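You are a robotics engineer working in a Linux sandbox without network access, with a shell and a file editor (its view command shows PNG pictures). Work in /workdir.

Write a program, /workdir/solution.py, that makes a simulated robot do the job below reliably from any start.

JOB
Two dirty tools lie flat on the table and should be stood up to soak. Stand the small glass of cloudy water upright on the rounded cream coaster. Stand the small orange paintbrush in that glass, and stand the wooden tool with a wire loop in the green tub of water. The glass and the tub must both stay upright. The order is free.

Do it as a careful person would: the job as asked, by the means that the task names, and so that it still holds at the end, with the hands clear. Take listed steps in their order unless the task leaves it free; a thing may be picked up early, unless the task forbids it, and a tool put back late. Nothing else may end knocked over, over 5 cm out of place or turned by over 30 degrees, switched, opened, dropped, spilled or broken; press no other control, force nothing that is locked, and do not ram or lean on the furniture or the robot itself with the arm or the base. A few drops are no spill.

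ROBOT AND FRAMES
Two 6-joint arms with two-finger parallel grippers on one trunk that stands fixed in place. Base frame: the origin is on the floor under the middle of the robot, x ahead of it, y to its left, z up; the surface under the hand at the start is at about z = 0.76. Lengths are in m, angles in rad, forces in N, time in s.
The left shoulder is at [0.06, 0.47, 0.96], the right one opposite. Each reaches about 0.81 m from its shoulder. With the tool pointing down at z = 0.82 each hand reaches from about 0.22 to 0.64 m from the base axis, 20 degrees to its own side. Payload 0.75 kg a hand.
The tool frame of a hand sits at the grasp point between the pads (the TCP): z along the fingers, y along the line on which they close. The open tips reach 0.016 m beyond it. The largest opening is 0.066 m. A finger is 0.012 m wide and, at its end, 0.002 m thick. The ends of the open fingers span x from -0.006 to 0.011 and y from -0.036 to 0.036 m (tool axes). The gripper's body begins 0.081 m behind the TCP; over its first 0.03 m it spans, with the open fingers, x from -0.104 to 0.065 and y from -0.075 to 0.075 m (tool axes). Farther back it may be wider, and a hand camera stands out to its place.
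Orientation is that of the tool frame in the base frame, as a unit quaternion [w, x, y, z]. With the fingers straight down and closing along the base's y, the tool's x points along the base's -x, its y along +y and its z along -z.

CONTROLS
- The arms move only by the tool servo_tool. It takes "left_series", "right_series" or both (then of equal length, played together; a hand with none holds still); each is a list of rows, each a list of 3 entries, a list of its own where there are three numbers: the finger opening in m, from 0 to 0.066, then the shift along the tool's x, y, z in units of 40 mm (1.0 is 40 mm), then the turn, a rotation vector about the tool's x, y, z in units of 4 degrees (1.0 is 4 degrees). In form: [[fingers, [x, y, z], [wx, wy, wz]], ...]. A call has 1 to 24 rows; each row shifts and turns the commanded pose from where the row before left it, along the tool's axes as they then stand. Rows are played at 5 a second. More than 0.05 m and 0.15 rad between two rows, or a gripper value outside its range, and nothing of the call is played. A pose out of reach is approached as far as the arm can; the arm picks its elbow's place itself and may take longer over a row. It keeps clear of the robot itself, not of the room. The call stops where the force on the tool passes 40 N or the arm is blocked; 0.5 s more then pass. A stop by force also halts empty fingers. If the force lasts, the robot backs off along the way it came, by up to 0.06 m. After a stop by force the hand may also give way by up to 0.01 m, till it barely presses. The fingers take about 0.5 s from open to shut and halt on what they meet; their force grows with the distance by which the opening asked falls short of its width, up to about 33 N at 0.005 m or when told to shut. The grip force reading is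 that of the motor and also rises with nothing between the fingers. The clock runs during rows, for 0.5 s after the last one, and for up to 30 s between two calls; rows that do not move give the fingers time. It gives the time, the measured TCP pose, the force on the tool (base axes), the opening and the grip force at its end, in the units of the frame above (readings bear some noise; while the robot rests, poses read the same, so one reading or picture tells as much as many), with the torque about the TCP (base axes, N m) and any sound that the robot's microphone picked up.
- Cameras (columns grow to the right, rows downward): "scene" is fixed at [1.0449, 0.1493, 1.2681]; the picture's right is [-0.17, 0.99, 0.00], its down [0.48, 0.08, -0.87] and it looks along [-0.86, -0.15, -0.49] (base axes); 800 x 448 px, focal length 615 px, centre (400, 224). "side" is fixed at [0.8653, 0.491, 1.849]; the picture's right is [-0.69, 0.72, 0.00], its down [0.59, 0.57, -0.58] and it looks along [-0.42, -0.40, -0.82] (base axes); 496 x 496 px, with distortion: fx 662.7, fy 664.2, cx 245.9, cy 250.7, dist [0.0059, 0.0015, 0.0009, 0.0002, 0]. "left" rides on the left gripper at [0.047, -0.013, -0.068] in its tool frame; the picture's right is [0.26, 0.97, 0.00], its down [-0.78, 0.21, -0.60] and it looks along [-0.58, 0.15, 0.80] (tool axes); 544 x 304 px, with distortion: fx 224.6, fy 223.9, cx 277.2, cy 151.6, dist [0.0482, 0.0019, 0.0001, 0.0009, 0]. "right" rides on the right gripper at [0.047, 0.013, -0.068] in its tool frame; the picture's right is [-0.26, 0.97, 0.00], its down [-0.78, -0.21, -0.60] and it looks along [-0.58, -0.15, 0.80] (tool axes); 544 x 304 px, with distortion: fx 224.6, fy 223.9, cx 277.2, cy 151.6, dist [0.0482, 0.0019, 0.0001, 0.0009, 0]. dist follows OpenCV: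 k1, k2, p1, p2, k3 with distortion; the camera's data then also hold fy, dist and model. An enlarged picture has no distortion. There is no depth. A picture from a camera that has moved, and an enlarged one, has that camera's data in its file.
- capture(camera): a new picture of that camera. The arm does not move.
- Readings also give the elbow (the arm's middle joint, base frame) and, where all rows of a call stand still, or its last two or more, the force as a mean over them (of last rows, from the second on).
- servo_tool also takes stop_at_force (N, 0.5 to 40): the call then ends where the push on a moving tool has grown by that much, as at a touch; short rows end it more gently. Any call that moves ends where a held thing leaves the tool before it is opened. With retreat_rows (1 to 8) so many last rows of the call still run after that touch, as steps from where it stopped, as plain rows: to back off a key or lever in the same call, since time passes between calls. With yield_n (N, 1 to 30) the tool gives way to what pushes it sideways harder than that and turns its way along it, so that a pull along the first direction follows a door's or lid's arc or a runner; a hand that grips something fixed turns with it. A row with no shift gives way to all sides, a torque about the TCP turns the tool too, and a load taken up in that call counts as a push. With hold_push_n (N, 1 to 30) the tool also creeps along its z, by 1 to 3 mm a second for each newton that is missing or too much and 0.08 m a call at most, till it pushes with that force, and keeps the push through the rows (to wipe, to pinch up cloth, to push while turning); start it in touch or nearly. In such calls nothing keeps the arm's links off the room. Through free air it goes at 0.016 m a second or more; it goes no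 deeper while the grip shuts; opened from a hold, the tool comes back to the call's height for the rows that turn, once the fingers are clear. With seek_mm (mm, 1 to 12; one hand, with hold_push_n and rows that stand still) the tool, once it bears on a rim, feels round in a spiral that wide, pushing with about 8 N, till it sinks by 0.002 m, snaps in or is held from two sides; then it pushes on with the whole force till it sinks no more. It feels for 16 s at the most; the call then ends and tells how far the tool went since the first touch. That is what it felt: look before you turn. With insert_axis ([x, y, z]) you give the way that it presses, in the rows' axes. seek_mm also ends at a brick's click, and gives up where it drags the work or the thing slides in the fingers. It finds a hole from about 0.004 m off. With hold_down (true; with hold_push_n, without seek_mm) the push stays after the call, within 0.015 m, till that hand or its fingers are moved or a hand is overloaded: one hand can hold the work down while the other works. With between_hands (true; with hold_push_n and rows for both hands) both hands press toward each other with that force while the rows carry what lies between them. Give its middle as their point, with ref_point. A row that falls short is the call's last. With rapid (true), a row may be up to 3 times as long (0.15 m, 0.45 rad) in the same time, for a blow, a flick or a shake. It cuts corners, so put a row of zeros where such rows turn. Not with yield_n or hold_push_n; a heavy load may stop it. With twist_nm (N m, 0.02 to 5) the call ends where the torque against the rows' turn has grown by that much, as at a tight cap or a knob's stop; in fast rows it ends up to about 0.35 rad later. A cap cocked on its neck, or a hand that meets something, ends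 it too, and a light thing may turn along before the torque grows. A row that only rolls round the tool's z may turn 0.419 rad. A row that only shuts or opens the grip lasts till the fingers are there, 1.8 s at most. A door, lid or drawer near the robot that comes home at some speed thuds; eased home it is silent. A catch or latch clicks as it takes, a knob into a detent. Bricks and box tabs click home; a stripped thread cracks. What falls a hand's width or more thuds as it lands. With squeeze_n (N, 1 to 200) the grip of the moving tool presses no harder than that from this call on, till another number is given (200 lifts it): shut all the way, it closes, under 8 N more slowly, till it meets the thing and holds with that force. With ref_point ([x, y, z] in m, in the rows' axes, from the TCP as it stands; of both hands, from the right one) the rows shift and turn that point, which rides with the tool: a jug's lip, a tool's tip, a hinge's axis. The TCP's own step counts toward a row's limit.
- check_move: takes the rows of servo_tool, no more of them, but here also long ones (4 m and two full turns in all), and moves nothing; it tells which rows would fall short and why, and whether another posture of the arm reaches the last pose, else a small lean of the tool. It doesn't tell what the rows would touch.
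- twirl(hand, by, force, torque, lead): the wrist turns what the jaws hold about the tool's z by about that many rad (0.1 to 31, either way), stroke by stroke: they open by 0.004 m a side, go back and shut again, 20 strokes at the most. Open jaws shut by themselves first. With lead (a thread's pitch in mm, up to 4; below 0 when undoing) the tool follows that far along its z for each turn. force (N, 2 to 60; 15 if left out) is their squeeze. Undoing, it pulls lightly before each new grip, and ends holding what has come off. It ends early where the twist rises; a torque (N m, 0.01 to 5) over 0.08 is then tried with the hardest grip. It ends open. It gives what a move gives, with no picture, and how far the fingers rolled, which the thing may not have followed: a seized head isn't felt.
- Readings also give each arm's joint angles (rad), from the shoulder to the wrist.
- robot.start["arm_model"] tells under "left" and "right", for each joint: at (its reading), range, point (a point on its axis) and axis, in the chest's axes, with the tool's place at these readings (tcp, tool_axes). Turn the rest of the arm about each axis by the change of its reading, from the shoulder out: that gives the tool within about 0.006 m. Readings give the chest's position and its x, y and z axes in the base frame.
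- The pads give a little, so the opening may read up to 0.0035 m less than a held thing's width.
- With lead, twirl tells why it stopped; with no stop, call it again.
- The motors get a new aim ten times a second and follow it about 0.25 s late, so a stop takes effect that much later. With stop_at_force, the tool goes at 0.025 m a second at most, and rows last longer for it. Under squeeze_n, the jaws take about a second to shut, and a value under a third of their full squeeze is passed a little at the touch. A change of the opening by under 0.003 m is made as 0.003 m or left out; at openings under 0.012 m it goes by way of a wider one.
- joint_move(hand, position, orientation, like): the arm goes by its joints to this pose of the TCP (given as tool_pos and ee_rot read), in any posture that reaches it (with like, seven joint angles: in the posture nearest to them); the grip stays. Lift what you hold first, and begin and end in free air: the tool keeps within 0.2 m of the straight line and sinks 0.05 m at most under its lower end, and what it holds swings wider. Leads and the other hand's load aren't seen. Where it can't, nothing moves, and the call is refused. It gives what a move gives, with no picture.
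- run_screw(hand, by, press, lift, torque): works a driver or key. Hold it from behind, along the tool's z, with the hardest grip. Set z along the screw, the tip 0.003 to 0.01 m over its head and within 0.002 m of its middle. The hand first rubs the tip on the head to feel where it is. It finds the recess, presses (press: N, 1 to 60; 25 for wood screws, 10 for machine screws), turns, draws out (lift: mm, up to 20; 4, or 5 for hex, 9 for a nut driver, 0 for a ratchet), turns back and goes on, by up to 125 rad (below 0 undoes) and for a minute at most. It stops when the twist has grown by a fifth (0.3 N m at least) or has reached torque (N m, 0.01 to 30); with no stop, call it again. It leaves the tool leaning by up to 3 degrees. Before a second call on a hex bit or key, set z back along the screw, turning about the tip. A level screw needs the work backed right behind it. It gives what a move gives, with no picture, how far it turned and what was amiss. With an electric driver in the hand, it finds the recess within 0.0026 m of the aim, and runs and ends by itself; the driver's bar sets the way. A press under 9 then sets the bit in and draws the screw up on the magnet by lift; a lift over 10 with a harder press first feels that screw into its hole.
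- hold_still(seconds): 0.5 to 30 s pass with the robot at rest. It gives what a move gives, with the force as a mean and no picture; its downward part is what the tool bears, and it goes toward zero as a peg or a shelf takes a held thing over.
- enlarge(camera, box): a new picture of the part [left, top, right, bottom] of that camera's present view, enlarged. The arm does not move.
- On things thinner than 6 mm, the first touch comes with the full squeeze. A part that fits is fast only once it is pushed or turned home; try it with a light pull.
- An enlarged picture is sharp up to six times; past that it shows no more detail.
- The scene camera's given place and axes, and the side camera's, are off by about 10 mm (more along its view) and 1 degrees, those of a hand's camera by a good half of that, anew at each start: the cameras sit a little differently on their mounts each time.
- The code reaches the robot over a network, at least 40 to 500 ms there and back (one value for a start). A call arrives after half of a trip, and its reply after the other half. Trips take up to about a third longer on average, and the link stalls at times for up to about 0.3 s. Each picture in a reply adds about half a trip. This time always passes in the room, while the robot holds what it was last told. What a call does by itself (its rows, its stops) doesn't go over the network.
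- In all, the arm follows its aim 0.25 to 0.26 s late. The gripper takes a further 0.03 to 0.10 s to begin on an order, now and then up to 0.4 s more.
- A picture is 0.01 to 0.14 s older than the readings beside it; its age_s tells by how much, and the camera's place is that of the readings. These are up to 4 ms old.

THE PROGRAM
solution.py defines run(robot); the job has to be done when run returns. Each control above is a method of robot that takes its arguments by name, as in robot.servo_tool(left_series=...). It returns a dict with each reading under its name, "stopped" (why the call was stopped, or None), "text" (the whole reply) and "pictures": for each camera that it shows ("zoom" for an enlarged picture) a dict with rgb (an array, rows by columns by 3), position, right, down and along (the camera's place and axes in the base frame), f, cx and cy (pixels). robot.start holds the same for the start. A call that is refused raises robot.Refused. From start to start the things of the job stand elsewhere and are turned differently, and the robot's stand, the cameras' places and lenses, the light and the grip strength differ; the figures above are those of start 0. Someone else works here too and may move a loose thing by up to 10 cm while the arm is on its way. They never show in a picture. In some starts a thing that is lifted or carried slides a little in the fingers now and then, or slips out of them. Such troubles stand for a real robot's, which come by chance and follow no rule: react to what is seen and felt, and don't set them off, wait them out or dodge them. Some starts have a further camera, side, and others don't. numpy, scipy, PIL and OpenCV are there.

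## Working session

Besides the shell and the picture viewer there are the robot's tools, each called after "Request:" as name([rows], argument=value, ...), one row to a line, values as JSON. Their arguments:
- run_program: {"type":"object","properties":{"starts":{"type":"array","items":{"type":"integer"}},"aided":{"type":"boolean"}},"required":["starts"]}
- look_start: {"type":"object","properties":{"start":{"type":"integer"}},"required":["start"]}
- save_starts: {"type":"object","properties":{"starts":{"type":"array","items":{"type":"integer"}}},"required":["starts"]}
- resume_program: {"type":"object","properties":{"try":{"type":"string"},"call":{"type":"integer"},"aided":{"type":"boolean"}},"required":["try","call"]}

Start 0 reads:
time: 0.0
left_tool_pos: [0.3397, 0.1007, 1.0102]
left_ee_rot: [-0.003, 0.001, 1.0, 0.005]
left_ft_force: [0.9, 0.2, 0.0]
left_torque: [0.02, 0.06, 0.0]
left_gripper_width: 0.066
left_finger_force: 0.0
left_joint angles: [0.923, 0.379, 0.0, 1.215, 0.0, 1.562, 0.92]
left_elbow: [0.1601, 0.3381, 1.2171]
right_tool_pos: [0.3252, -0.1412, 1.0112]
right_ee_rot: [-0.004, 0.0, 1.0, -0.005]
right_ft_force: [0.2, -0.1, -0.5]
right_torque: [0.04, 0.0, -0.03]
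right_gripper_width: 0.066
right_finger_force: 0.0
right_joint angles: [0.892, 0.229, 0.0, 1.433, 0.0, 1.491, 0.892]
right_elbow: [0.1392, -0.3719, 1.239]
chest position: [-0.0, 0.0001, 0.9601]
chest axes: [[1.0, -0.0002, 0.0], [0.0002, 1.0, 0.0], [0.0, 0.0, 1.0]]
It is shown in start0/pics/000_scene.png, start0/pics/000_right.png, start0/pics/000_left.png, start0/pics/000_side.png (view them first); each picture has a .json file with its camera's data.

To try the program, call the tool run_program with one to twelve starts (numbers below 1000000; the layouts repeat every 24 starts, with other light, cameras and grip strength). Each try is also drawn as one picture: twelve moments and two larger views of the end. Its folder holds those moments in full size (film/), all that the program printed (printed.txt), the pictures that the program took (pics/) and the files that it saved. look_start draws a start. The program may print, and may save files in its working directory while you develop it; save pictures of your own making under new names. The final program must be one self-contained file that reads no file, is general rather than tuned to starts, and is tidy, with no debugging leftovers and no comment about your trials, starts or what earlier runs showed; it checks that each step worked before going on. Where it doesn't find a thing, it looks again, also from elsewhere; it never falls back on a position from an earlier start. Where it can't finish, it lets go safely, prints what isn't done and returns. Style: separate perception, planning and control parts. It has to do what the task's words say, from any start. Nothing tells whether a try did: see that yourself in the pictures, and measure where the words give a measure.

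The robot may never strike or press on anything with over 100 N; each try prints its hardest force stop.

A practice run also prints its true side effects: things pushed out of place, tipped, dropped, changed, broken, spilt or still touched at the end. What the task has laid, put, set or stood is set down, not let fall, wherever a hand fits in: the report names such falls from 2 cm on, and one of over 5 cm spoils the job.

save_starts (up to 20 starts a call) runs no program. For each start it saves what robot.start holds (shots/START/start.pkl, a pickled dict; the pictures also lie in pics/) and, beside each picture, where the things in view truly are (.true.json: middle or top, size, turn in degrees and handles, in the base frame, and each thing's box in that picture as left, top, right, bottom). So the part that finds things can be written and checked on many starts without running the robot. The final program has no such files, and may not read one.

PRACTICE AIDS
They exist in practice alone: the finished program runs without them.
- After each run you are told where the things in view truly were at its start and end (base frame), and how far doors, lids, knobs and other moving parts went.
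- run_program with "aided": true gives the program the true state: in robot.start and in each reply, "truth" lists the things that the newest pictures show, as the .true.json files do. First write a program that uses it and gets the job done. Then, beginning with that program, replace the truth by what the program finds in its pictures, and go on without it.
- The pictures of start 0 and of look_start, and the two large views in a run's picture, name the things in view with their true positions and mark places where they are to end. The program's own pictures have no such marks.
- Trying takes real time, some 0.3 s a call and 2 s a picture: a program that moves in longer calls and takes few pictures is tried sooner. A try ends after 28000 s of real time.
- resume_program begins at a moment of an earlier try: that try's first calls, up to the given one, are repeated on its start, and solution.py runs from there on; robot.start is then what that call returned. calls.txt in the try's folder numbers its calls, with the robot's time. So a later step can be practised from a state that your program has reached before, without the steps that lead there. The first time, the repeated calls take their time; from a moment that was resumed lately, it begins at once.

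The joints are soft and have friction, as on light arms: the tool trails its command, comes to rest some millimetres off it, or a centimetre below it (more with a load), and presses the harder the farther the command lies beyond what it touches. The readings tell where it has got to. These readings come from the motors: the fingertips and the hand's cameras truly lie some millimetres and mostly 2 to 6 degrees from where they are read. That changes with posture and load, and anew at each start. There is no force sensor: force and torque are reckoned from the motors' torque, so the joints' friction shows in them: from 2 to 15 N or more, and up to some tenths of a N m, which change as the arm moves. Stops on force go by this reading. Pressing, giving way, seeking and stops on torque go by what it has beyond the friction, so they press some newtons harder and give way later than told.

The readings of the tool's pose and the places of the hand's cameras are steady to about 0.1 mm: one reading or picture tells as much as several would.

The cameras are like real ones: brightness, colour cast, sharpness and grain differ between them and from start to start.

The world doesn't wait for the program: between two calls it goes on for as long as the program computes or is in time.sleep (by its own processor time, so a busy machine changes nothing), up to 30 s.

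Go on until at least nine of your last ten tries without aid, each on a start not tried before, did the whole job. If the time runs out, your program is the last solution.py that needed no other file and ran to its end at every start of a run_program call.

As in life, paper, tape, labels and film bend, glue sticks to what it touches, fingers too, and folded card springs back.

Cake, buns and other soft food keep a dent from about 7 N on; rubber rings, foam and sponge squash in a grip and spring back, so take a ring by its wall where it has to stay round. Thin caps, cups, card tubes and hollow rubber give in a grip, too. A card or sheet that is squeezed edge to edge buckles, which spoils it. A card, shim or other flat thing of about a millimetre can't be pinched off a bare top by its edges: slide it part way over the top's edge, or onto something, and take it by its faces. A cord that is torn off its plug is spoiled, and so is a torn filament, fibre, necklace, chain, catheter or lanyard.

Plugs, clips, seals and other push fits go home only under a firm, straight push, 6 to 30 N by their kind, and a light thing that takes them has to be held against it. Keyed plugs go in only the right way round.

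```bash
cd /workdir; ls -laR . | head -50; cat start0/pics/*.json; nproc; free -g; python3 -V; pip list 2>/dev/null
```

```text
.:
total 16
drwxr-xr-x  4 agent agent 4096 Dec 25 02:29 .
drwxr-xr-x 22 root  root  4096 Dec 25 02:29 ..
drwxr-xr-x  2 agent agent 4096 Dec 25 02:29 pics
drwxr-xr-x  3 agent agent 4096 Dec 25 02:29 start0

./pics:
total 8
drwxr-xr-x 2 agent agent 4096 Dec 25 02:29 .
drwxr-xr-x 4 agent agent 4096 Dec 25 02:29 ..

./start0:
total 12
drwxr-xr-x 3 agent agent 4096 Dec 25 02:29 .
drwxr-xr-x 4 agent agent 4096 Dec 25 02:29 ..
drwxr-xr-x 2 agent agent 4096 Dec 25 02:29 pics

./start0/pics:
total 1548
drwxr-xr-x 2 agent agent   4096 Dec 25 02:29 .
drwxr-xr-x 3 agent agent   4096 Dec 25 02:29 ..
-rw-r--r-- 1 agent agent    273 Jan  1  1970 000_left.json
-rw-r--r-- 1 agent agent 300869 Jan  1  1970 000_left.png
-rw-r--r-- 1 agent agent    278 Jan  1  1970 000_right.json
-rw-r--r-- 1 agent agent 273345 Jan  1  1970 000_right.png
-rw-r--r-- 1 agent agent    195 Jan  1  1970 000_scene.json
-rw-r--r-- 1 agent agent 549874 Jan  1  1970 000_scene.png
-rw-r--r-- 1 agent agent    269 Jan  1  1970 000_side.json
-rw-r--r-- 1 agent agent 427043 Jan  1  1970 000_side.png
{"position": [0.2937, 0.0872, 1.0789], "right": [-0.2549, 0.9668, 0.0138], "down": [0.7806, 0.1974, 0.593], "along": [0.5707, 0.1619, -0.805], "f": 224.6, "cx": 277.2, "cy": 151.6, "fy": 223.9, "dist": [0.0482, 0.0019, 0.0001, 0.0009, 0], "model": "radial", "age_s": 0.104}{"position": [0.2782, -0.1278, 1.0797], "right": [0.2554, 0.9668, -0.0108], "down": [0.7807, -0.1996, 0.5922], "along": [0.5704, -0.1597, -0.8057], "f": 224.6, "cx": 277.2, "cy": 151.6, "fy": 223.9, "dist": [0.0482, 0.0019, 0.0001, 0.0009, 0], "model": "radial", "age_s": 0.113}{"position": [1.0449, 0.1493, 1.2681], "right": [-0.1719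, 0.9851, 0.0], "down": [0.48, 0.0838, -0.8733], "along": [-0.8603, -0.1501, -0.4873], "f": 615.4, "cx": 400.0, "cy": 224.0, "age_s": 0.13}{"position": [0.8653, 0.491, 1.849], "right": [-0.693, 0.721, 0.0], "down": [0.589, 0.5662, -0.5766], "along": [-0.4157, -0.3996, -0.817], "f": 662.7, "cx": 245.9, "cy": 250.7, "fy": 664.2, "dist": [0.0059, 0.0015, 0.0009, 0.0002, 0], "model": "radial", "age_s": 0.124}2
               total        used        free      shared  buff/cache   available
Mem:               3           0           3           0           0           3
Swap:              0           0           0
Python 3.13.15
```

View /workdir/start0/pics/000_scene.png

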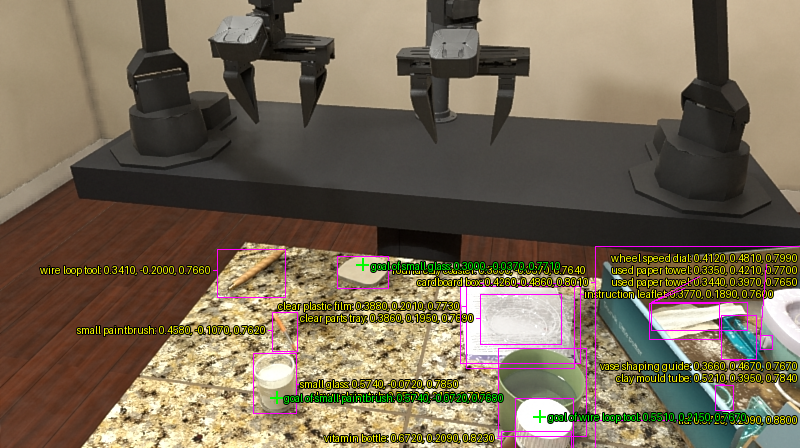

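View /workdir/start0/pics/000_right.png

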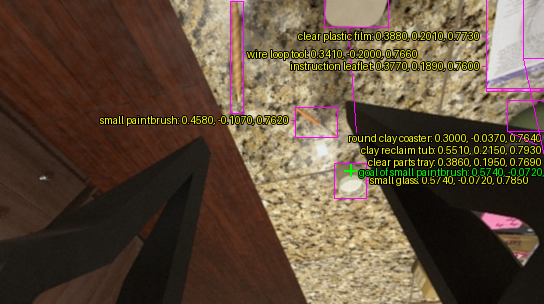

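View /workdir/start0/pics/000_left.png

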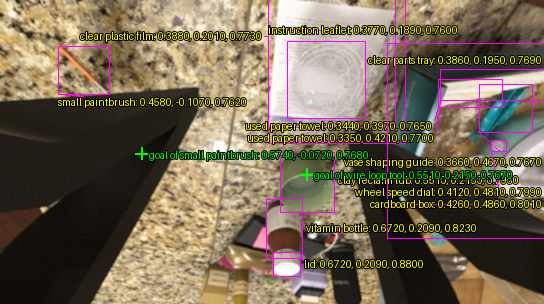

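View /workdir/start0/pics/000_side.png

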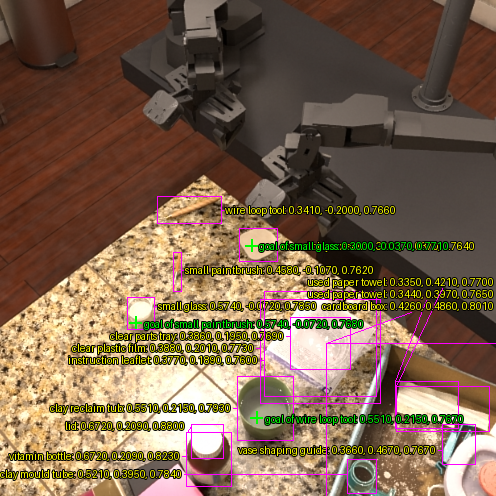

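Request:
save_starts(starts=[0,1,2,3,4,5,6,7,8,9,10,11,12,13,14,15,16,17,18,19])

```text
shots/0: start.pkl, pics/000_scene.true.json, pics/000_right.true.json, pics/000_left.true.json, pics/000_side.true.json
shots/1: start.pkl, pics/000_scene.true.json, pics/000_right.true.json, pics/000_left.true.json, pics/000_side.true.json
shots/2: start.pkl, pics/000_scene.true.json, pics/000_right.true.json, pics/000_left.true.json, pics/000_side.true.json
shots/3: start.pkl, pics/000_scene.true.json, pics/000_right.true.json, pics/000_left.true.json, pics/000_side.true.json
shots/4: start.pkl, pics/000_scene.true.json, pics/000_right.true.json, pics/000_left.true.json, pics/000_side.true.json
shots/5: start.pkl, pics/000_scene.true.json, pics/000_right.true.json, pics/000_left.true.json, pics/000_side.true.json
shots/6: start.pkl, pics/000_scene.true.json, pics/000_right.true.json, pics/000_left.true.json, pics/000_side.true.json
shots/7: start.pkl, pics/000_scene.true.json, pics/000_right.true.json, pics/000_left.true.json, pics/000_side.true.json
shots/8: start.pkl, pics/000_scene.true.json, pics/000_right.true.json, pics/000_left.true.json, pics/000_side.true.json
shots/9: start.pkl, pics/000_scene.true.json, pics/000_right.true.json, pics/000_left.true.json, pics/000_side.true.json
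shots/10: start.pkl, pics/000_scene.true.json, pics/000_right.true.json, pics/000_left.true.json, pics/000_side.true.json
shots/11: start.pkl, pics/000_scene.true.json, pics/000_right.true.json, pics/000_left.true.json, pics/000_side.true.json
shots/12: start.pkl, pics/000_scene.true.json, pics/000_right.true.json, pics/000_left.true.json, pics/000_side.true.json
shots/13: start.pkl, pics/000_scene.true.json, pics/000_right.true.json, pics/000_left.true.json, pics/000_side.true.json
shots/14: start.pkl, pics/000_scene.true.json, pics/000_right.true.json, pics/000_left.true.json, pics/000_side.true.json
shots/15: start.pkl, pics/000_scene.true.json, pics/000_right.true.json, pics/000_left.true.json, pics/000_side.true.json
shots/16: start.pkl, pics/000_scene.true.json, pics/000_right.true.json, pics/000_left.true.json, pics/000_side.true.json
shots/17: start.pkl, pics/000_scene.true.json, pics/000_right.true.json, pics/000_left.true.json, pics/000_side.true.json
shots/18: start.pkl, pics/000_scene.true.json, pics/000_right.true.json, pics/000_left.true.json, pics/000_side.true.json
shots/19: start.pkl, pics/000_scene.true.json, pics/000_right.true.json, pics/000_left.true.json, pics/000_side.true.json
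```

```bash
cd /workdir; ls -R shots | head -40; python3 -c "
import numpy, scipy, cv2, PIL; print(numpy.__version__, scipy.__version__, cv2.__version__, PIL.__version__)"; python3 -c "import matplotlib"; python3 -c "import torch"; python3 -c "import sklearn"; which gcc g++ cc
```

```text
shots:
0
1
10
11
12
13
14
15
16
17
18
19
2
3
4
5
6
7
8
9

shots/0:
pics
start.pkl

shots/0/pics:
000_left.json
000_left.png
000_left.true.json
000_right.json
000_right.png
000_right.true.json
000_scene.json
000_scene.png
000_scene.true.json
000_side.json
000_side.png
000_side.true.json

2.3.5 1.16.1 4.12.0 12.3.0Traceback (most recent call last):
  File "<string>", line 1, in <module>
    import matplotlib
ModuleNotFoundError: No module named 'matplotlib'
Traceback (most recent call last):
  File "<string>", line 1, in <module>
    import torch
ModuleNotFoundError: No module named 'torch'
Traceback (most recent call last):
  File "<string>", line 1, in <module>
    import sklearn
ModuleNotFoundError: No module named 'sklearn'
which: no gcc in (/usr/local/sbin:/usr/local/bin:/usr/sbin:/usr/bin:/sbin:/bin)
which: no g++ in (/usr/local/sbin:/usr/local/bin:/usr/sbin:/usr/bin:/sbin:/bin)
which: no cc in (/usr/local/sbin:/usr/local/bin:/usr/sbin:/usr/bin:/sbin:/bin)
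```

```bash
cd /workdir; cat shots/0/pics/000_scene.true.json; echo; python3 -c "
import pickle
d=pickle.load(open('shots/0/start.pkl','rb'))
for k,v in d.items():
    if k=='pictures':
        for c,p in v.items(): print(c,{a:(b if a!='rgb' else b.shape) for a,b in p.items()})
    else: print(k,':',v)
"
```

```text
{"time_s": 0.0, "things": [{"name": "small glass", "centre": [0.574, -0.072, 0.785], "size": [0.045, 0.044, 0.05], "yaw": -102.0, "tilt": 0, "foot_top_z": [0.76, 0.81], "box": [253, 353, 296, 413]}, {"name": "round clay coaster", "centre": [0.3, -0.037, 0.764], "size": [0.07, 0.07, 0.008], "yaw": 163.0, "tilt": 0, "foot_top_z": [0.76, 0.768], "box": [337, 256, 388, 288]}, {"name": "small paintbrush", "centre": [0.458, -0.107, 0.762], "size": [0.087, 0.006, 0.005], "yaw": 39.0, "tilt": 0, "foot_top_z": [0.76, 0.765], "box": [272, 312, 297, 351]}, {"name": "wire loop tool", "centre": [0.341, -0.2, 0.766], "size": [0.144, 0.014, 0.012], "yaw": -19.0, "tilt": 0, "foot_top_z": [0.76, 0.772], "box": [217, 249, 285, 297]}, {"name": "clay reclaim tub", "centre": [0.551, 0.215, 0.793], "size": [0.09, 0.088, 0.065], "yaw": 170.0, "tilt": 0, "foot_top_z": [0.76, 0.825], "box": [498, 348, 586, 436]}, {"name": "clear plastic film", "centre": [0.388, 0.201, 0.773], "corners": [[0.486, 0.248, 0.76], [0.304, 0.271, 0.76], [0.291, 0.151, 0.76], [0.472, 0.131, 0.76]], "top_z": 0.78, "own_corners": [[0.304, 0.271, 0.76], [0.291, 0.151, 0.76], [0.472, 0.131, 0.76], [0.486, 0.248, 0.76]], "lies_open": 0.99, "box": [466, 283, 574, 368]}, {"name": "clear parts tray", "centre": [0.386, 0.195, 0.769], "size": [0.104, 0.101, 0.017], "yaw": -90.0, "tilt": 0, "foot_top_z": [0.76, 0.777], "box": [480, 294, 561, 344]}, {"name": "instruction leaflet", "centre": [0.377, 0.189, 0.76], "corners":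 [[0.466, 0.132, 0.76], [0.446, 0.27, 0.76], [0.288, 0.247, 0.76], [0.308, 0.109, 0.76]], "top_z": 0.76, "own_corners": [[0.288, 0.247, 0.76], [0.308, 0.109, 0.76], [0.466, 0.132, 0.76], [0.446, 0.27, 0.76]], "lies_open": 1.0, "box": [460, 286, 580, 363]}, {"name": "lid", "centre": [0.672, 0.209, 0.88], "size": [0.045, 0.045, 0.019], "yaw": -96.0, "tilt": 0, "foot_top_z": [0.87, 0.889], "box": [515, 398, 573, 448]}, {"name": "used paper towel", "centre": [0.344, 0.397, 0.765], "corners": [[0.392, 0.366, 0.763], [0.347, 0.454, 0.764], [0.296, 0.427, 0.763], [0.342, 0.34, 0.765]], "top_z": 0.767, "own_corners": [[0.296, 0.427, 0.763], [0.342, 0.34, 0.765], [0.392, 0.366, 0.763], [0.347, 0.454, 0.764]], "lies_open": 1.0, "box": [649, 303, 719, 339]}, {"name": "used paper towel", "centre": [0.335, 0.421, 0.77], "corners": [[0.379, 0.359, 0.771], [0.317, 0.497, 0.771], [0.29, 0.483, 0.769], [0.352, 0.345, 0.768]], "top_z": 0.774, "own_corners": [[0.29, 0.483, 0.769], [0.352, 0.345, 0.768], [0.379, 0.359, 0.771], [0.317, 0.497, 0.771]], "lies_open": 0.9, "box": [651, 302, 747, 330]}, {"name": "vitamin bottle", "centre": [0.672, 0.209, 0.823], "size": [0.067, 0.067, 0.126], "yaw": -96.0, "tilt": 0, "foot_top_z": [0.76, 0.886], "box": [501, 431, 571, 448]}, {"name": "clay mould tube", "centre": [0.521, 0.395, 0.784], "size": [0.043, 0.042, 0.042], "yaw": -90.0, "tilt": 0, "foot_top_z": [0.763, 0.805], "box": [715, 385, 733, 410]}, {"name": "vase shaping guide", "centre": [0.366, 0.467, 0.767], "size": [0.026, 0.083, 0.009], "yaw": -90.0, "tilt": 0, "foot_top_z": [0.763, 0.772], "box": [721, 315, 756, 359]}, {"name": "wheel speed dial", "centre": [0.412, 0.481, 0.799], "handles": [[0.412, 0.479, 0.799]], "moves": "turns", "axis": [-0.07, 1.0, 0.0], "pivot": [0.412, 0.484, 0.799],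 "now": 0.0, "shut_open": [0.0, 180.0], "box": [760, 335, 772, 349]}, {"name": "cardboard box", "centre": [0.426, 0.486, 0.801], "size": [0.305, 0.297, 0.082], "yaw": -71.0, "tilt": 0, "foot_top_z": [0.76, 0.842], "box": [595, 246, 800, 448]}]}
stopped : None
text : time: 0.0
left_tool_pos: [0.3397, 0.1007, 1.0102]
left_ee_rot: [-0.003, 0.001, 1.0, 0.005]
left_ft_force: [0.9, 0.2, 0.0]
left_torque: [0.02, 0.06, 0.0]
left_gripper_width: 0.066
left_finger_force: 0.0
left_joint angles: [0.923, 0.379, 0.0, 1.215, 0.0, 1.562, 0.92]
left_elbow: [0.1601, 0.3381, 1.2171]
right_tool_pos: [0.3252, -0.1412, 1.0112]
right_ee_rot: [-0.004, 0.0, 1.0, -0.005]
right_ft_force: [0.2, -0.1, -0.5]
right_torque: [0.04, 0.0, -0.03]
right_gripper_width: 0.066
right_finger_force: 0.0
right_joint angles: [0.892, 0.229, 0.0, 1.433, 0.0, 1.491, 0.892]
right_elbow: [0.1392, -0.3719, 1.239]
chest position: [-0.0, 0.0001, 0.9601]
chest axes: [[1.0, -0.0002, 0.0], [0.0002, 1.0, 0.0], [0.0, 0.0, 1.0]]
time : 0.0
left_tool_pos : [0.3397, 0.1007, 1.0102]
left_ee_rot : [-0.003, 0.001, 1.0, 0.005]
left_ft_force : [0.9, 0.2, 0.0]
left_torque : [0.02, 0.06, 0.0]
left_gripper_width : 0.066
left_finger_force : 0.0
left_joint angles : [0.923, 0.379, 0.0, 1.215, 0.0, 1.562, 0.92]
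left_elbow : [0.1601, 0.3381, 1.2171]
right_tool_pos : [0.3252, -0.1412, 1.0112]
right_ee_rot : [-0.004, 0.0, 1.0, -0.005]
right_ft_force : [0.2, -0.1, -0.5]
right_torque : [0.04, 0.0, -0.03]
right_gripper_width : 0.066
right_finger_force : 0.0
right_joint angles : [0.892, 0.229, 0.0, 1.433, 0.0, 1.491, 0.892]
right_elbow : [0.1392, -0.3719, 1.239]
chest position : [-0.0, 0.0001, 0.9601]
chest axes : [[1.0, -0.0002, 0.0], [0.0002, 1.0, 0.0], [0.0, 0.0, 1.0]]
scene {'position': array([1.0449, 0.1493, 1.2681]), 'right': array([-0.1719,  0.9851,  0.    ]), 'down': array([ 0.48  ,  0.0838, -0.8733]), 'along': array([-0.8603, -0.1501, -0.4873]), 'f': 615.4, 'cx': 400.0, 'cy': 224.0, 'age_s': 0.13, 'rgb': (448, 800, 3)}
right {'position': array([ 0.2782, -0.1278,  1.0797]), 'right': array([ 0.2554,  0.9668, -0.0108]), 'down': array([ 0.7807, -0.1996,  0.5922]), 'along': array([ 0.5704, -0.1597, -0.8057]), 'f': 224.6, 'cx': 277.2, 'cy': 151.6, 'fy': 223.9, 'dist': array([0.0482, 0.0019, 0.0001, 0.0009, 0.    ]), 'model': 'radial', 'age_s': 0.113, 'rgb': (304, 544, 3)}
left {'position': array([0.2937, 0.0872, 1.0789]), 'right': array([-0.2549,  0.9668,  0.0138]), 'down': array([0.7806, 0.1974, 0.593 ]), 'along': array([ 0.5707,  0.1619, -0.805 ]), 'f': 224.6, 'cx': 277.2, 'cy': 151.6, 'fy': 223.9, 'dist': array([0.0482, 0.0019, 0.0001, 0.0009, 0.    ]), 'model': 'radial', 'age_s': 0.104, 'rgb': (304, 544, 3)}
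side {'position': array([0.8653, 0.491 , 1.849 ]), 'right': array([-0.693,  0.721,  0.   ]), 'down': array([ 0.589 ,  0.5662, -0.5766]), 'along': array([-0.4157, -0.3996, -0.817 ]), 'f': 662.7, 'cx': 245.9, 'cy': 250.7, 'fy': 664.2, 'dist': array([0.0059, 0.0015, 0.0009, 0.0002, 0.    ]), 'model': 'radial', 'age_s': 0.124, 'rgb': (496, 496, 3)}
arm_model : {'left': {'at': [0.92258, 0.37821, 0.0, 1.21545, -0.00052, 1.56155, 0.92049], 'range': [[-3.05433, 3.05433], [-1.81514, 1.22173], [0.0, 0.0], [0.03491, 3.10669], [-3.05433, 3.05433], [-1.8326, 2.19911], [-3.05433, 3.05433]], 'point': [[0.06, 0.47, -0.0481], [0.06, 0.47, 0.0], [0.06, 0.47, 0.0], [0.1603, 0.3376, 0.2568], [0.281, 0.1782, 0.2522], [0.3414, 0.0985, 0.2499], [0.3406, 0.0996, 0.1452]], 'axis': [[0.0, 0.0, -1.0], [0.7972, 0.6037, 0.0], [0.0, 0.0, 0.0], [0.7972, 0.6037, 0.0], [-0.6036, 0.797, 0.0229], [0.7972, 0.6037, 0.0006], [0.0078, -0.0112, 0.9999]], 'slides': [False, False, False, False, False, False, False], 'tcp': [0.3399, 0.1007, 0.0502], 'tool_axes': [[-1.0, 0.0013, 0.007], [0.0014, 0.9999, 0.0112], [-0.007, 0.0112, -0.9999]]}, 'right': {'at': [0.89239, 0.22951, 0.0, 1.43361, 0.00017, 1.49121, 0.89134], 'range': [[-3.05433, 3.05433], [-1.81514, 1.22173], [0.0, 0.0], [0.03491, 3.10669], [-3.05433, 3.05433], [-1.8326, 2.19911], [-3.05433, 3.05433]], 'point': [[0.06, -0.47, -0.048], [0.06, -0.47, 0.0], [0.06, -0.47, 0.0], [0.1392, -0.3717, 0.2786], [0.2642, -0.2167, 0.2602], [0.3267, -0.1391, 0.2509], [0.3258, -0.1402, 0.1462]], 'axis': [[0.0, 0.0, 1.0], [-0.7786, 0.6276, 0.0], [0.0, 0.0, 0.0], [-0.7786, 0.6276, 0.0], [0.6249, 0.7753, -0.0921], [-0.7786, 0.6276, 0.0001], [-0.0081, -0.0098, -0.9999]], 'slides': [False, False, False, False, False, False, False], 'tcp': [0.3251, -0.1411, 0.0512], 'tool_axes':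 [[-1.0, -0.0002, 0.0073], [-0.0002, 1.0, -0.0098], [-0.0073, -0.0098, -0.9999]]}}
```

Request:
save_starts(starts=[20,21,22,23,24,25,26,27,28,29,30,31,32,33,34,35,36,37,38,39])

```text
shots/20: start.pkl, pics/000_scene.true.json, pics/000_right.true.json, pics/000_left.true.json, pics/000_side.true.json
shots/21: start.pkl, pics/000_scene.true.json, pics/000_right.true.json, pics/000_left.true.json, pics/000_side.true.json
shots/22: start.pkl, pics/000_scene.true.json, pics/000_right.true.json, pics/000_left.true.json, pics/000_side.true.json
shots/23: start.pkl, pics/000_scene.true.json, pics/000_right.true.json, pics/000_left.true.json, pics/000_side.true.json
shots/24: start.pkl, pics/000_scene.true.json, pics/000_right.true.json, pics/000_left.true.json, pics/000_side.true.json
shots/25: start.pkl, pics/000_scene.true.json, pics/000_right.true.json, pics/000_left.true.json, pics/000_side.true.json
shots/26: start.pkl, pics/000_scene.true.json, pics/000_right.true.json, pics/000_left.true.json, pics/000_side.true.json
shots/27: start.pkl, pics/000_scene.true.json, pics/000_right.true.json, pics/000_left.true.json, pics/000_side.true.json
shots/28: start.pkl, pics/000_scene.true.json, pics/000_right.true.json, pics/000_left.true.json, pics/000_side.true.json
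shots/29: start.pkl, pics/000_scene.true.json, pics/000_right.true.json, pics/000_left.true.json, pics/000_side.true.json
shots/30: start.pkl, pics/000_scene.true.json, pics/000_right.true.json, pics/000_left.true.json, pics/000_side.true.json
shots/31: start.pkl, pics/000_scene.true.json, pics/000_right.true.json, pics/000_left.true.json, pics/000_side.true.json
shots/32: start.pkl, pics/000_scene.true.json, pics/000_right.true.json, pics/000_left.true.json, pics/000_side.true.json
shots/33: start.pkl, pics/000_scene.true.json, pics/000_right.true.json, pics/000_left.true.json, pics/000_side.true.json
shots/34: start.pkl, pics/000_scene.true.json, pics/000_right.true.json, pics/000_left.true.json, pics/000_side.true.json
shots/35: start.pkl, pics/000_scene.true.json, pics/000_right.true.json, pics/000_left.true.json, pics/000_side.true.json
shots/36: start.pkl, pics/000_scene.true.json, pics/000_right.true.json, pics/000_left.true.json, pics/000_side.true.json
shots/37: start.pkl, pics/000_scene.true.json, pics/000_right.true.json, pics/000_left.true.json, pics/000_side.true.json
shots/38: start.pkl, pics/000_scene.true.json, pics/000_right.true.json, pics/000_left.true.json, pics/000_side.true.json
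shots/39: start.pkl, pics/000_scene.true.json, pics/000_right.true.json, pics/000_left.true.json, pics/000_side.true.json
```

```bash
cd /workdir; mkdir -p dev view; cat > dev/common.py <<'E'
import pickle, json, glob, numpy as np, cv2, os
def load(s):
    d=pickle.load(open(f'/workdir/shots/{s}/start.pkl','rb'))
    th={}
    allth=[]
    for f in sorted(glob.glob(f'/workdir/shots/{s}/pics/*.true.json')):
        for t in json.load(open(f))['things']:
            if t['name'] not in th: th[t['name']]=t
    return d,th
def save(name,rgb):
    cv2.imwrite(f'/workdir/view/{name}.png',np.ascontiguousarray(rgb[...,::-1]))
def grid(ims,n):
    h=max(i.shape[0] for i in ims); w=max(i.shape[1] for i in ims)
    ims=[np.pad(i,((0,h-i.shape[0]),(0,w-i.shape[1]),(0,0))) for i in ims]
    while len(ims)%n: ims.append(np.zeros_like(ims[0]))
    return np.vstack([np.hstack(ims[i:i+n]) for i in range(0,len(ims),n)])
def label(im,t):
    im=np.ascontiguousarray(im).copy()
    cv2.putText(im,str(t),(3,16),0,0.55,(0,0,0),3); cv2.putText(im,str(t),(3,16),0,0.55,(255,255,0),1); return im
E
cd dev; python3 -c "
from common import *
for s in range(20):
    d,th=load(s)
    print(s,list(d['pictures']), np.round(d['pictures']['scene']['position'],2), d['pictures']['scene']['rgb'].shape, d['pictures']['scene']['f'], d['pictures']['left']['rgb'].shape, d['pictures']['left']['f'], d['left_tool_pos'], d['right_tool_pos'],d['chest position'])
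    for n in ['small glass','round clay coaster','small paintbrush','wire loop tool','clay reclaim tub','vitamin bottle']:
        t=th.get(n)
        print('    ',n, t and (t['centre'],t['size'],t['yaw'],t['foot_top_z']))
"
```

```text
0 ['scene', 'right', 'left', 'side'] [1.04 0.15 1.27] (448, 800, 3) 615.4 (304, 544, 3) 224.6 [0.3397, 0.1007, 1.0102] [0.3252, -0.1412, 1.0112] [-0.0, 0.0001, 0.9601]
     small glass ([0.574, -0.072, 0.785], [0.045, 0.044, 0.05], -102.0, [0.76, 0.81])
     round clay coaster ([0.3, -0.037, 0.764], [0.07, 0.07, 0.008], 163.0, [0.76, 0.768])
     small paintbrush ([0.458, -0.107, 0.762], [0.087, 0.006, 0.005], 39.0, [0.76, 0.765])
     wire loop tool ([0.341, -0.2, 0.766], [0.144, 0.014, 0.012], -19.0, [0.76, 0.772])
     clay reclaim tub ([0.551, 0.215, 0.793], [0.09, 0.088, 0.065], 170.0, [0.76, 0.825])
     vitamin bottle ([0.672, 0.209, 0.823], [0.067, 0.067, 0.126], -96.0, [0.76, 0.886])
1 ['scene', 'right', 'left', 'side'] [ 1.35 -0.14  1.32] (448, 800, 3) 615.4 (304, 544, 3) 224.6 [0.3171, 0.1571, 1.0478] [0.3891, -0.2289, 1.0385] [0.0001, 0.0, 0.9598]
     small glass ([0.444, -0.017, 0.785], [0.045, 0.044, 0.05], -85.0, [0.76, 0.81])
     round clay coaster ([0.293, 0.039, 0.764], [0.07, 0.07, 0.008], -94.0, [0.76, 0.768])
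     small paintbrush ([0.446, -0.124, 0.762], [0.087, 0.006, 0.005], 72.0, [0.76, 0.765])
     wire loop tool ([0.306, -0.051, 0.766], [0.144, 0.014, 0.012], -179.0, [0.76, 0.772])
     clay reclaim tub ([0.544, 0.066, 0.793], [0.09, 0.088, 0.065], 164.0, [0.76, 0.825])
     vitamin bottle ([0.672, 0.209, 0.823], [0.067, 0.067, 0.126], -96.0, [0.76, 0.886])
2 ['scene', 'right', 'left', 'side'] [ 0.65 -0.64  1.2 ] (448, 800, 3) 571.7 (304, 544, 3) 224.6 [0.321, 0.1497, 1.0445] [0.3162, -0.1595, 1.0685] [-0.0001, -0.0001, 0.9599]
     small glass ([0.353, -0.03, 0.785], [0.045, 0.044, 0.05], -176.0, [0.76, 0.81])
     round clay coaster ([0.384, 0.115, 0.764], [0.07, 0.07, 0.008], 74.0, [0.76, 0.768])
     small paintbrush ([0.47, -0.054, 0.762], [0.087, 0.006, 0.005], -160.0, [0.76, 0.765])
     wire loop tool ([0.321, -0.136, 0.766], [0.144, 0.014, 0.012], 44.0, [0.76, 0.772])
     clay reclaim tub ([0.565, 0.049, 0.793], [0.09, 0.088, 0.065], -130.0, [0.76, 0.825])
     vitamin bottle ([0.622, 0.259, 0.823], [0.067, 0.067, 0.126], -96.0, [0.76, 0.886])
3 ['scene', 'right', 'left', 'side'] [0.84 0.52 1.25] (448, 800, 3) 615.4 (304, 544, 3) 224.6 [0.2622, 0.1238, 1.0712] [0.3279, -0.1335, 1.011] [-0.0001, -0.0001, 0.96]
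     small glass ([0.482, -0.057, 0.785], [0.045, 0.044, 0.05], -53.0, [0.76, 0.81])
     round clay coaster ([0.34, 0.113, 0.764], [0.07, 0.07, 0.008], 82.0, [0.76, 0.768])
     small paintbrush ([0.389, 0.011, 0.762], [0.087, 0.006, 0.005], 90.0, [0.76, 0.765])
     wire loop tool ([0.303, -0.042, 0.766], [0.144, 0.014, 0.012], 31.0, [0.76, 0.772])
     clay reclaim tub ([0.565, 0.13, 0.793], [0.09, 0.088, 0.065], 137.0, [0.76, 0.825])
     vitamin bottle None
4 ['scene', 'right', 'left', 'side'] [-0.19 -0.54  1.23] (448, 800, 3) 597.9 (304, 544, 3) 224.6 [0.2737, 0.0965, 1.0783] [0.3725, -0.19, 1.011] [0.0, -0.0001, 0.96]
     small glass ([0.507, -0.033, 0.785], [0.045, 0.044, 0.05], 37.0, [0.76, 0.81])
     round clay coaster ([0.283, 0.115, 0.764], [0.07, 0.07, 0.008], -163.0, [0.76, 0.768])
     small paintbrush ([0.399, -0.163, 0.762], [0.087, 0.006, 0.005], -57.0, [0.76, 0.765])
     wire loop tool ([0.296, -0.121, 0.766], [0.144, 0.014, 0.012], 49.0, [0.76, 0.772])
     clay reclaim tub ([0.554, 0.142, 0.793], [0.09, 0.088, 0.065], 179.0, [0.76, 0.825])
     vitamin bottle None
5 ['scene', 'right', 'left', 'side'] [0.7  0.59 1.08] (448, 800, 3) 587.1 (304, 544, 3) 224.6 [0.2718, 0.1026, 1.0681] [0.3222, -0.1461, 1.0111] [-0.0001, 0.0, 0.9599]
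     small glass ([0.387, -0.063, 0.785], [0.045, 0.044, 0.05], -17.0, [0.76, 0.81])
     round clay coaster ([0.292, 0.111, 0.764], [0.07, 0.07, 0.008], 13.0, [0.76, 0.768])
     small paintbrush ([0.488, -0.05, 0.762], [0.087, 0.006, 0.005], -151.0, [0.76, 0.765])
     wire loop tool ([0.25, -0.137, 0.766], [0.144, 0.014, 0.012], 96.0, [0.76, 0.772])
     clay reclaim tub ([0.42, 0.097, 0.793], [0.09, 0.088, 0.065], 113.0, [0.76, 0.825])
     vitamin bottle None
6 ['scene', 'right', 'left', 'side'] [0.59 0.64 1.25] (448, 800, 3) 589.1 (304, 544, 3) 224.6 [0.3395, 0.1011, 1.0103] [0.3306, -0.1261, 1.0119] [0.0, -0.0, 0.9599]
     small glass ([0.452, -0.099, 0.785], [0.045, 0.044, 0.05], -57.0, [0.76, 0.81])
     round clay coaster ([0.386, 0.111, 0.764], [0.07, 0.07, 0.008], -177.0, [0.76, 0.768])
     small paintbrush ([0.423, -0.17, 0.762], [0.087, 0.006, 0.005], -10.0, [0.76, 0.765])
     wire loop tool ([0.303, -0.01, 0.766], [0.144, 0.014, 0.012], 90.0, [0.76, 0.772])
     clay reclaim tub ([0.518, 0.137, 0.793], [0.09, 0.088, 0.065], -39.0, [0.76, 0.825])
     vitamin bottle ([0.622, 0.259, 0.823], [0.067, 0.067, 0.126], -96.0, [0.76, 0.886])
7 ['scene', 'right', 'left', 'side'] [ 0.93 -0.44  1.15] (448, 800, 3) 543.7 (304, 544, 3) 224.6 [0.3349, 0.1152, 1.0109] [0.3012, -0.1867, 1.0913] [-0.0001, 0.0001, 0.9599]
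     small glass ([0.476, -0.057, 0.785], [0.045, 0.044, 0.05], 23.0, [0.76, 0.81])
     round clay coaster ([0.34, 0.099, 0.764], [0.07, 0.07, 0.008], 97.0, [0.76, 0.768])
     small paintbrush ([0.431, -0.168, 0.762], [0.087, 0.006, 0.005], 32.0, [0.76, 0.765])
     wire loop tool ([0.247, -0.09, 0.766], [0.144, 0.014, 0.012], 103.0, [0.76, 0.772])
     clay reclaim tub ([0.555, 0.087, 0.793], [0.09, 0.088, 0.065], 68.0, [0.76, 0.825])
     vitamin bottle ([0.622, 0.259, 0.823], [0.067, 0.067, 0.126], -96.0, [0.76, 0.886])
8 ['scene', 'right', 'left', 'side'] [0.59 0.63 1.1 ] (448, 800, 3) 562.7 (304, 544, 3) 224.6 [0.2756, 0.0899, 1.0533] [0.3409, -0.2435, 1.1056] [-0.0002, 0.0001, 0.9601]
     small glass ([0.536, -0.139, 0.785], [0.045, 0.044, 0.05], -151.0, [0.76, 0.81])
     round clay coaster ([0.398, 0.067, 0.764], [0.07, 0.07, 0.008], -78.0, [0.76, 0.768])
     small paintbrush ([0.447, -0.07, 0.762], [0.087, 0.006, 0.005], -109.0, [0.76, 0.765])
     wire loop tool ([0.301, -0.165, 0.766], [0.144, 0.014, 0.012], 178.0, [0.76, 0.772])
     clay reclaim tub ([0.543, 0.09, 0.793], [0.09, 0.088, 0.065], -164.0, [0.76, 0.825])
     vitamin bottle None
9 ['scene', 'right', 'left', 'side'] [1.04 0.04 1.26] (448, 800, 3) 615.4 (304, 544, 3) 224.6 [0.354, 0.0058, 1.0085] [0.4012, -0.3522, 1.0537] [-0.0001, -0.0001, 0.96]
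     small glass ([0.548, -0.192, 0.785], [0.045, 0.044, 0.05], -98.0, [0.76, 0.81])
     round clay coaster ([0.328, -0.02, 0.764], [0.07, 0.07, 0.008], -117.0, [0.76, 0.768])
     small paintbrush ([0.498, -0.269, 0.762], [0.087, 0.006, 0.005], 59.0, [0.76, 0.765])
     wire loop tool ([0.316, -0.309, 0.766], [0.144, 0.014, 0.012], 5.0, [0.76, 0.772])
     clay reclaim tub ([0.556, 0.056, 0.793], [0.09, 0.088, 0.065], -19.0, [0.76, 0.825])
     vitamin bottle ([0.672, 0.109, 0.823], [0.067, 0.067, 0.126], -96.0, [0.76, 0.886])
10 ['scene', 'right', 'left', 'side'] [0.59 0.68 1.14] (448, 800, 3) 609.4 (304, 544, 3) 224.6 [0.3325, 0.1227, 1.0109] [0.377, -0.1808, 1.0114] [0.0001, -0.0, 0.9601]
     small glass ([0.468, 0.017, 0.785], [0.045, 0.044, 0.05], 50.0, [0.76, 0.81])
     round clay coaster ([0.352, -0.001, 0.764], [0.07, 0.07, 0.008], 115.0, [0.76, 0.768])
     small paintbrush ([0.376, -0.086, 0.762], [0.087, 0.006, 0.005], -2.0, [0.76, 0.765])
     wire loop tool ([0.23, -0.112, 0.766], [0.144, 0.014, 0.012], -94.0, [0.76, 0.772])
     clay reclaim tub ([0.57, 0.117, 0.793], [0.09, 0.088, 0.065], 114.0, [0.76, 0.825])
     vitamin bottle ([0.622, 0.259, 0.823], [0.067, 0.067, 0.126], -96.0, [0.76, 0.886])
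11 ['scene', 'right', 'left', 'side'] [ 0.58 -0.76  1.13] (448, 800, 3) 578.5 (304, 544, 3) 224.6 [0.3245, 0.1423, 1.0117] [0.3324, -0.1216, 1.011] [0.0, -0.0001, 0.9601]
     small glass ([0.402, 0.047, 0.785], [0.045, 0.044, 0.05], 15.0, [0.76, 0.81])
     round clay coaster ([0.229, 0.0, 0.764], [0.07, 0.07, 0.008], -85.0, [0.76, 0.768])
     small paintbrush ([0.525, -0.154, 0.762], [0.087, 0.006, 0.005], -158.0, [0.76, 0.765])
     wire loop tool ([0.446, -0.114, 0.766], [0.144, 0.014, 0.012], 89.0, [0.76, 0.772])
     clay reclaim tub ([0.51, 0.075, 0.793], [0.09, 0.088, 0.065], -109.0, [0.76, 0.825])
     vitamin bottle ([0.622, 0.259, 0.823], [0.067, 0.067, 0.126], -96.0, [0.76, 0.886])
12 ['scene', 'right', 'left', 'side'] [1.07 0.28 1.21] (448, 800, 3) 591.1 (304, 544, 3) 224.6 [0.277, 0.0863, 1.0755] [0.3578, -0.2172, 1.0586] [-0.0, 0.0001, 0.96]
     small glass ([0.587, -0.118, 0.785], [0.045, 0.044, 0.05], -62.0, [0.76, 0.81])
     round clay coaster ([0.418, 0.069, 0.764], [0.07, 0.07, 0.008], 150.0, [0.76, 0.768])
     small paintbrush ([0.46, -0.045, 0.762], [0.087, 0.006, 0.005], -81.0, [0.76, 0.765])
     wire loop tool ([0.311, -0.036, 0.766], [0.144, 0.014, 0.012], -163.0, [0.76, 0.772])
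     clay reclaim tub ([0.638, 0.101, 0.793], [0.09, 0.088, 0.065], 91.0, [0.76, 0.825])
     vitamin bottle None
13 ['scene', 'right', 'left', 'side'] [1.01 0.12 1.26] (448, 800, 3) 596.2 (304, 544, 3) 224.6 [0.3393, 0.1019, 1.0327] [0.3164, -0.1602, 1.047] [-0.0, 0.0001, 0.96]
     small glass ([0.493, -0.026, 0.785], [0.045, 0.044, 0.05], 134.0, [0.76, 0.81])
     round clay coaster ([0.316, 0.063, 0.764], [0.07, 0.07, 0.008], -4.0, [0.76, 0.768])
     small paintbrush ([0.475, -0.177, 0.762], [0.087, 0.006, 0.005], -45.0, [0.76, 0.765])
     wire loop tool ([0.366, -0.044, 0.766], [0.144, 0.014, 0.012], -150.0, [0.76, 0.772])
     clay reclaim tub ([0.543, 0.098, 0.793], [0.09, 0.088, 0.065], -140.0, [0.76, 0.825])
     vitamin bottle ([0.622, 0.259, 0.823], [0.067, 0.067, 0.126], -96.0, [0.76, 0.886])
14 ['scene', 'right', 'left', 'side'] [ 1.19 -0.64  1.29] (448, 800, 3) 615.4 (304, 544, 3) 224.6 [0.3651, 0.2044, 1.011] [0.3753, -0.1837, 1.0105] [0.0002, 0.0002, 0.9599]
     small glass ([0.544, -0.002, 0.785], [0.045, 0.044, 0.05], -2.0, [0.76, 0.81])
     round clay coaster ([0.308, 0.146, 0.764], [0.07, 0.07, 0.008], 154.0, [0.76, 0.768])
     small paintbrush ([0.526, -0.121, 0.762], [0.087, 0.006, 0.005], 34.0, [0.76, 0.765])
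     wire loop tool ([0.291, -0.072, 0.766], [0.144, 0.014, 0.012], 155.0, [0.76, 0.772])
     clay reclaim tub ([0.482, 0.166, 0.793], [0.09, 0.088, 0.065], -24.0, [0.76, 0.825])
     vitamin bottle ([0.622, 0.309, 0.823], [0.067, 0.067, 0.126], -96.0, [0.76, 0.886])
15 ['scene', 'right', 'left', 'side'] [1.16 0.02 1.08] (448, 800, 3) 529.4 (304, 544, 3) 224.6 [0.3391, 0.1028, 1.034] [0.3099, -0.1715, 1.0547] [0.0001, -0.0, 0.96]
     small glass ([0.53, 0.002, 0.785], [0.045, 0.044, 0.05], -121.0, [0.76, 0.81])
     round clay coaster ([0.297, -0.087, 0.764], [0.07, 0.07, 0.008], 25.0, [0.76, 0.768])
     small paintbrush ([0.593, -0.126, 0.762], [0.087, 0.006, 0.005], 28.0, [0.76, 0.765])
     wire loop tool ([0.454, -0.149, 0.766], [0.144, 0.014, 0.012], -9.0, [0.76, 0.772])
     clay reclaim tub ([0.563, 0.171, 0.793], [0.09, 0.088, 0.065], 84.0, [0.76, 0.825])
     vitamin bottle ([0.672, 0.209, 0.823], [0.067, 0.067, 0.126], -96.0, [0.76, 0.886])
16 ['scene', 'right', 'left', 'side'] [ 0.56 -0.62  1.06] (448, 800, 3) 577.0 (304, 544, 3) 224.6 [0.3273, 0.1361, 1.0618] [0.277, -0.0849, 1.077] [-0.0002, -0.0001, 0.9601]
     small glass ([0.556, 0.051, 0.785], [0.045, 0.044, 0.05], 86.0, [0.76, 0.81])
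     round clay coaster ([0.345, -0.04, 0.764], [0.07, 0.07, 0.008], 39.0, [0.76, 0.768])
     small paintbrush ([0.43, -0.002, 0.762], [0.087, 0.006, 0.005], 79.0, [0.76, 0.765])
     wire loop tool ([0.233, 0.003, 0.766], [0.144, 0.014, 0.012], 117.0, [0.76, 0.772])
     clay reclaim tub ([0.497, 0.156, 0.793], [0.09, 0.088, 0.065], -68.0, [0.76, 0.825])
     vitamin bottle ([0.622, 0.259, 0.823], [0.067, 0.067, 0.126], -96.0, [0.76, 0.886])
17 ['scene', 'right', 'left', 'side'] [0.88 0.46 1.23] (448, 800, 3) 615.4 (304, 544, 3) 224.6 [0.3423, 0.0895, 1.0108] [0.3526, -0.2247, 1.0121] [0.0002, 0.0, 0.96]
     small glass ([0.622, -0.121, 0.785], [0.045, 0.044, 0.05], -141.0, [0.76, 0.81])
     round clay coaster ([0.329, -0.055, 0.764], [0.07, 0.07, 0.008], -112.0, [0.76, 0.768])
     small paintbrush ([0.517, -0.132, 0.762], [0.087, 0.006, 0.005], -115.0, [0.76, 0.765])
     wire loop tool ([0.514, -0.261, 0.766], [0.144, 0.014, 0.012], -86.0, [0.76, 0.772])
     clay reclaim tub ([0.557, 0.116, 0.793], [0.09, 0.088, 0.065], 65.0, [0.76, 0.825])
     vitamin bottle ([0.672, 0.109, 0.823], [0.067, 0.067, 0.126], -96.0, [0.76, 0.886])
18 ['scene', 'right', 'left', 'side'] [0.22 0.79 1.2 ] (448, 800, 3) 615.4 (304, 544, 3) 224.6 [0.2935, 0.1988, 1.1067] [0.2769, -0.0861, 1.0578] [-0.0001, 0.0, 0.96]
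     small glass ([0.406, 0.049, 0.785], [0.045, 0.044, 0.05], -42.0, [0.76, 0.81])
     round clay coaster ([0.303, 0.032, 0.764], [0.07, 0.07, 0.008], 85.0, [0.76, 0.768])
     small paintbrush ([0.525, 0.023, 0.762], [0.087, 0.006, 0.005], -151.0, [0.76, 0.765])
     wire loop tool ([0.279, -0.045, 0.766], [0.144, 0.014, 0.012], 169.0, [0.76, 0.772])
     clay reclaim tub ([0.502, 0.168, 0.793], [0.09, 0.088, 0.065], 132.0, [0.76, 0.825])
     vitamin bottle ([0.622, 0.259, 0.823], [0.067, 0.067, 0.126], -96.0, [0.76, 0.886])
19 ['scene', 'right', 'left', 'side'] [ 0.81 -0.56  1.14] (448, 800, 3) 532.8 (304, 544, 3) 224.6 [0.2677, 0.1123, 1.0684] [0.3331, -0.1212, 1.0104] [-0.0, 0.0, 0.9599]
     small glass ([0.443, 0.037, 0.785], [0.045, 0.044, 0.05], 108.0, [0.76, 0.81])
     round clay coaster ([0.34, 0.073, 0.764], [0.07, 0.07, 0.008], 72.0, [0.76, 0.768])
     small paintbrush ([0.498, -0.111, 0.762], [0.087, 0.006, 0.005], 35.0, [0.76, 0.765])
     wire loop tool ([0.366, -0.127, 0.766], [0.144, 0.014, 0.012], -68.0, [0.76, 0.772])
     clay reclaim tub ([0.551, 0.129, 0.793], [0.09, 0.088, 0.065], 128.0, [0.76, 0.825])
     vitamin bottle None
```

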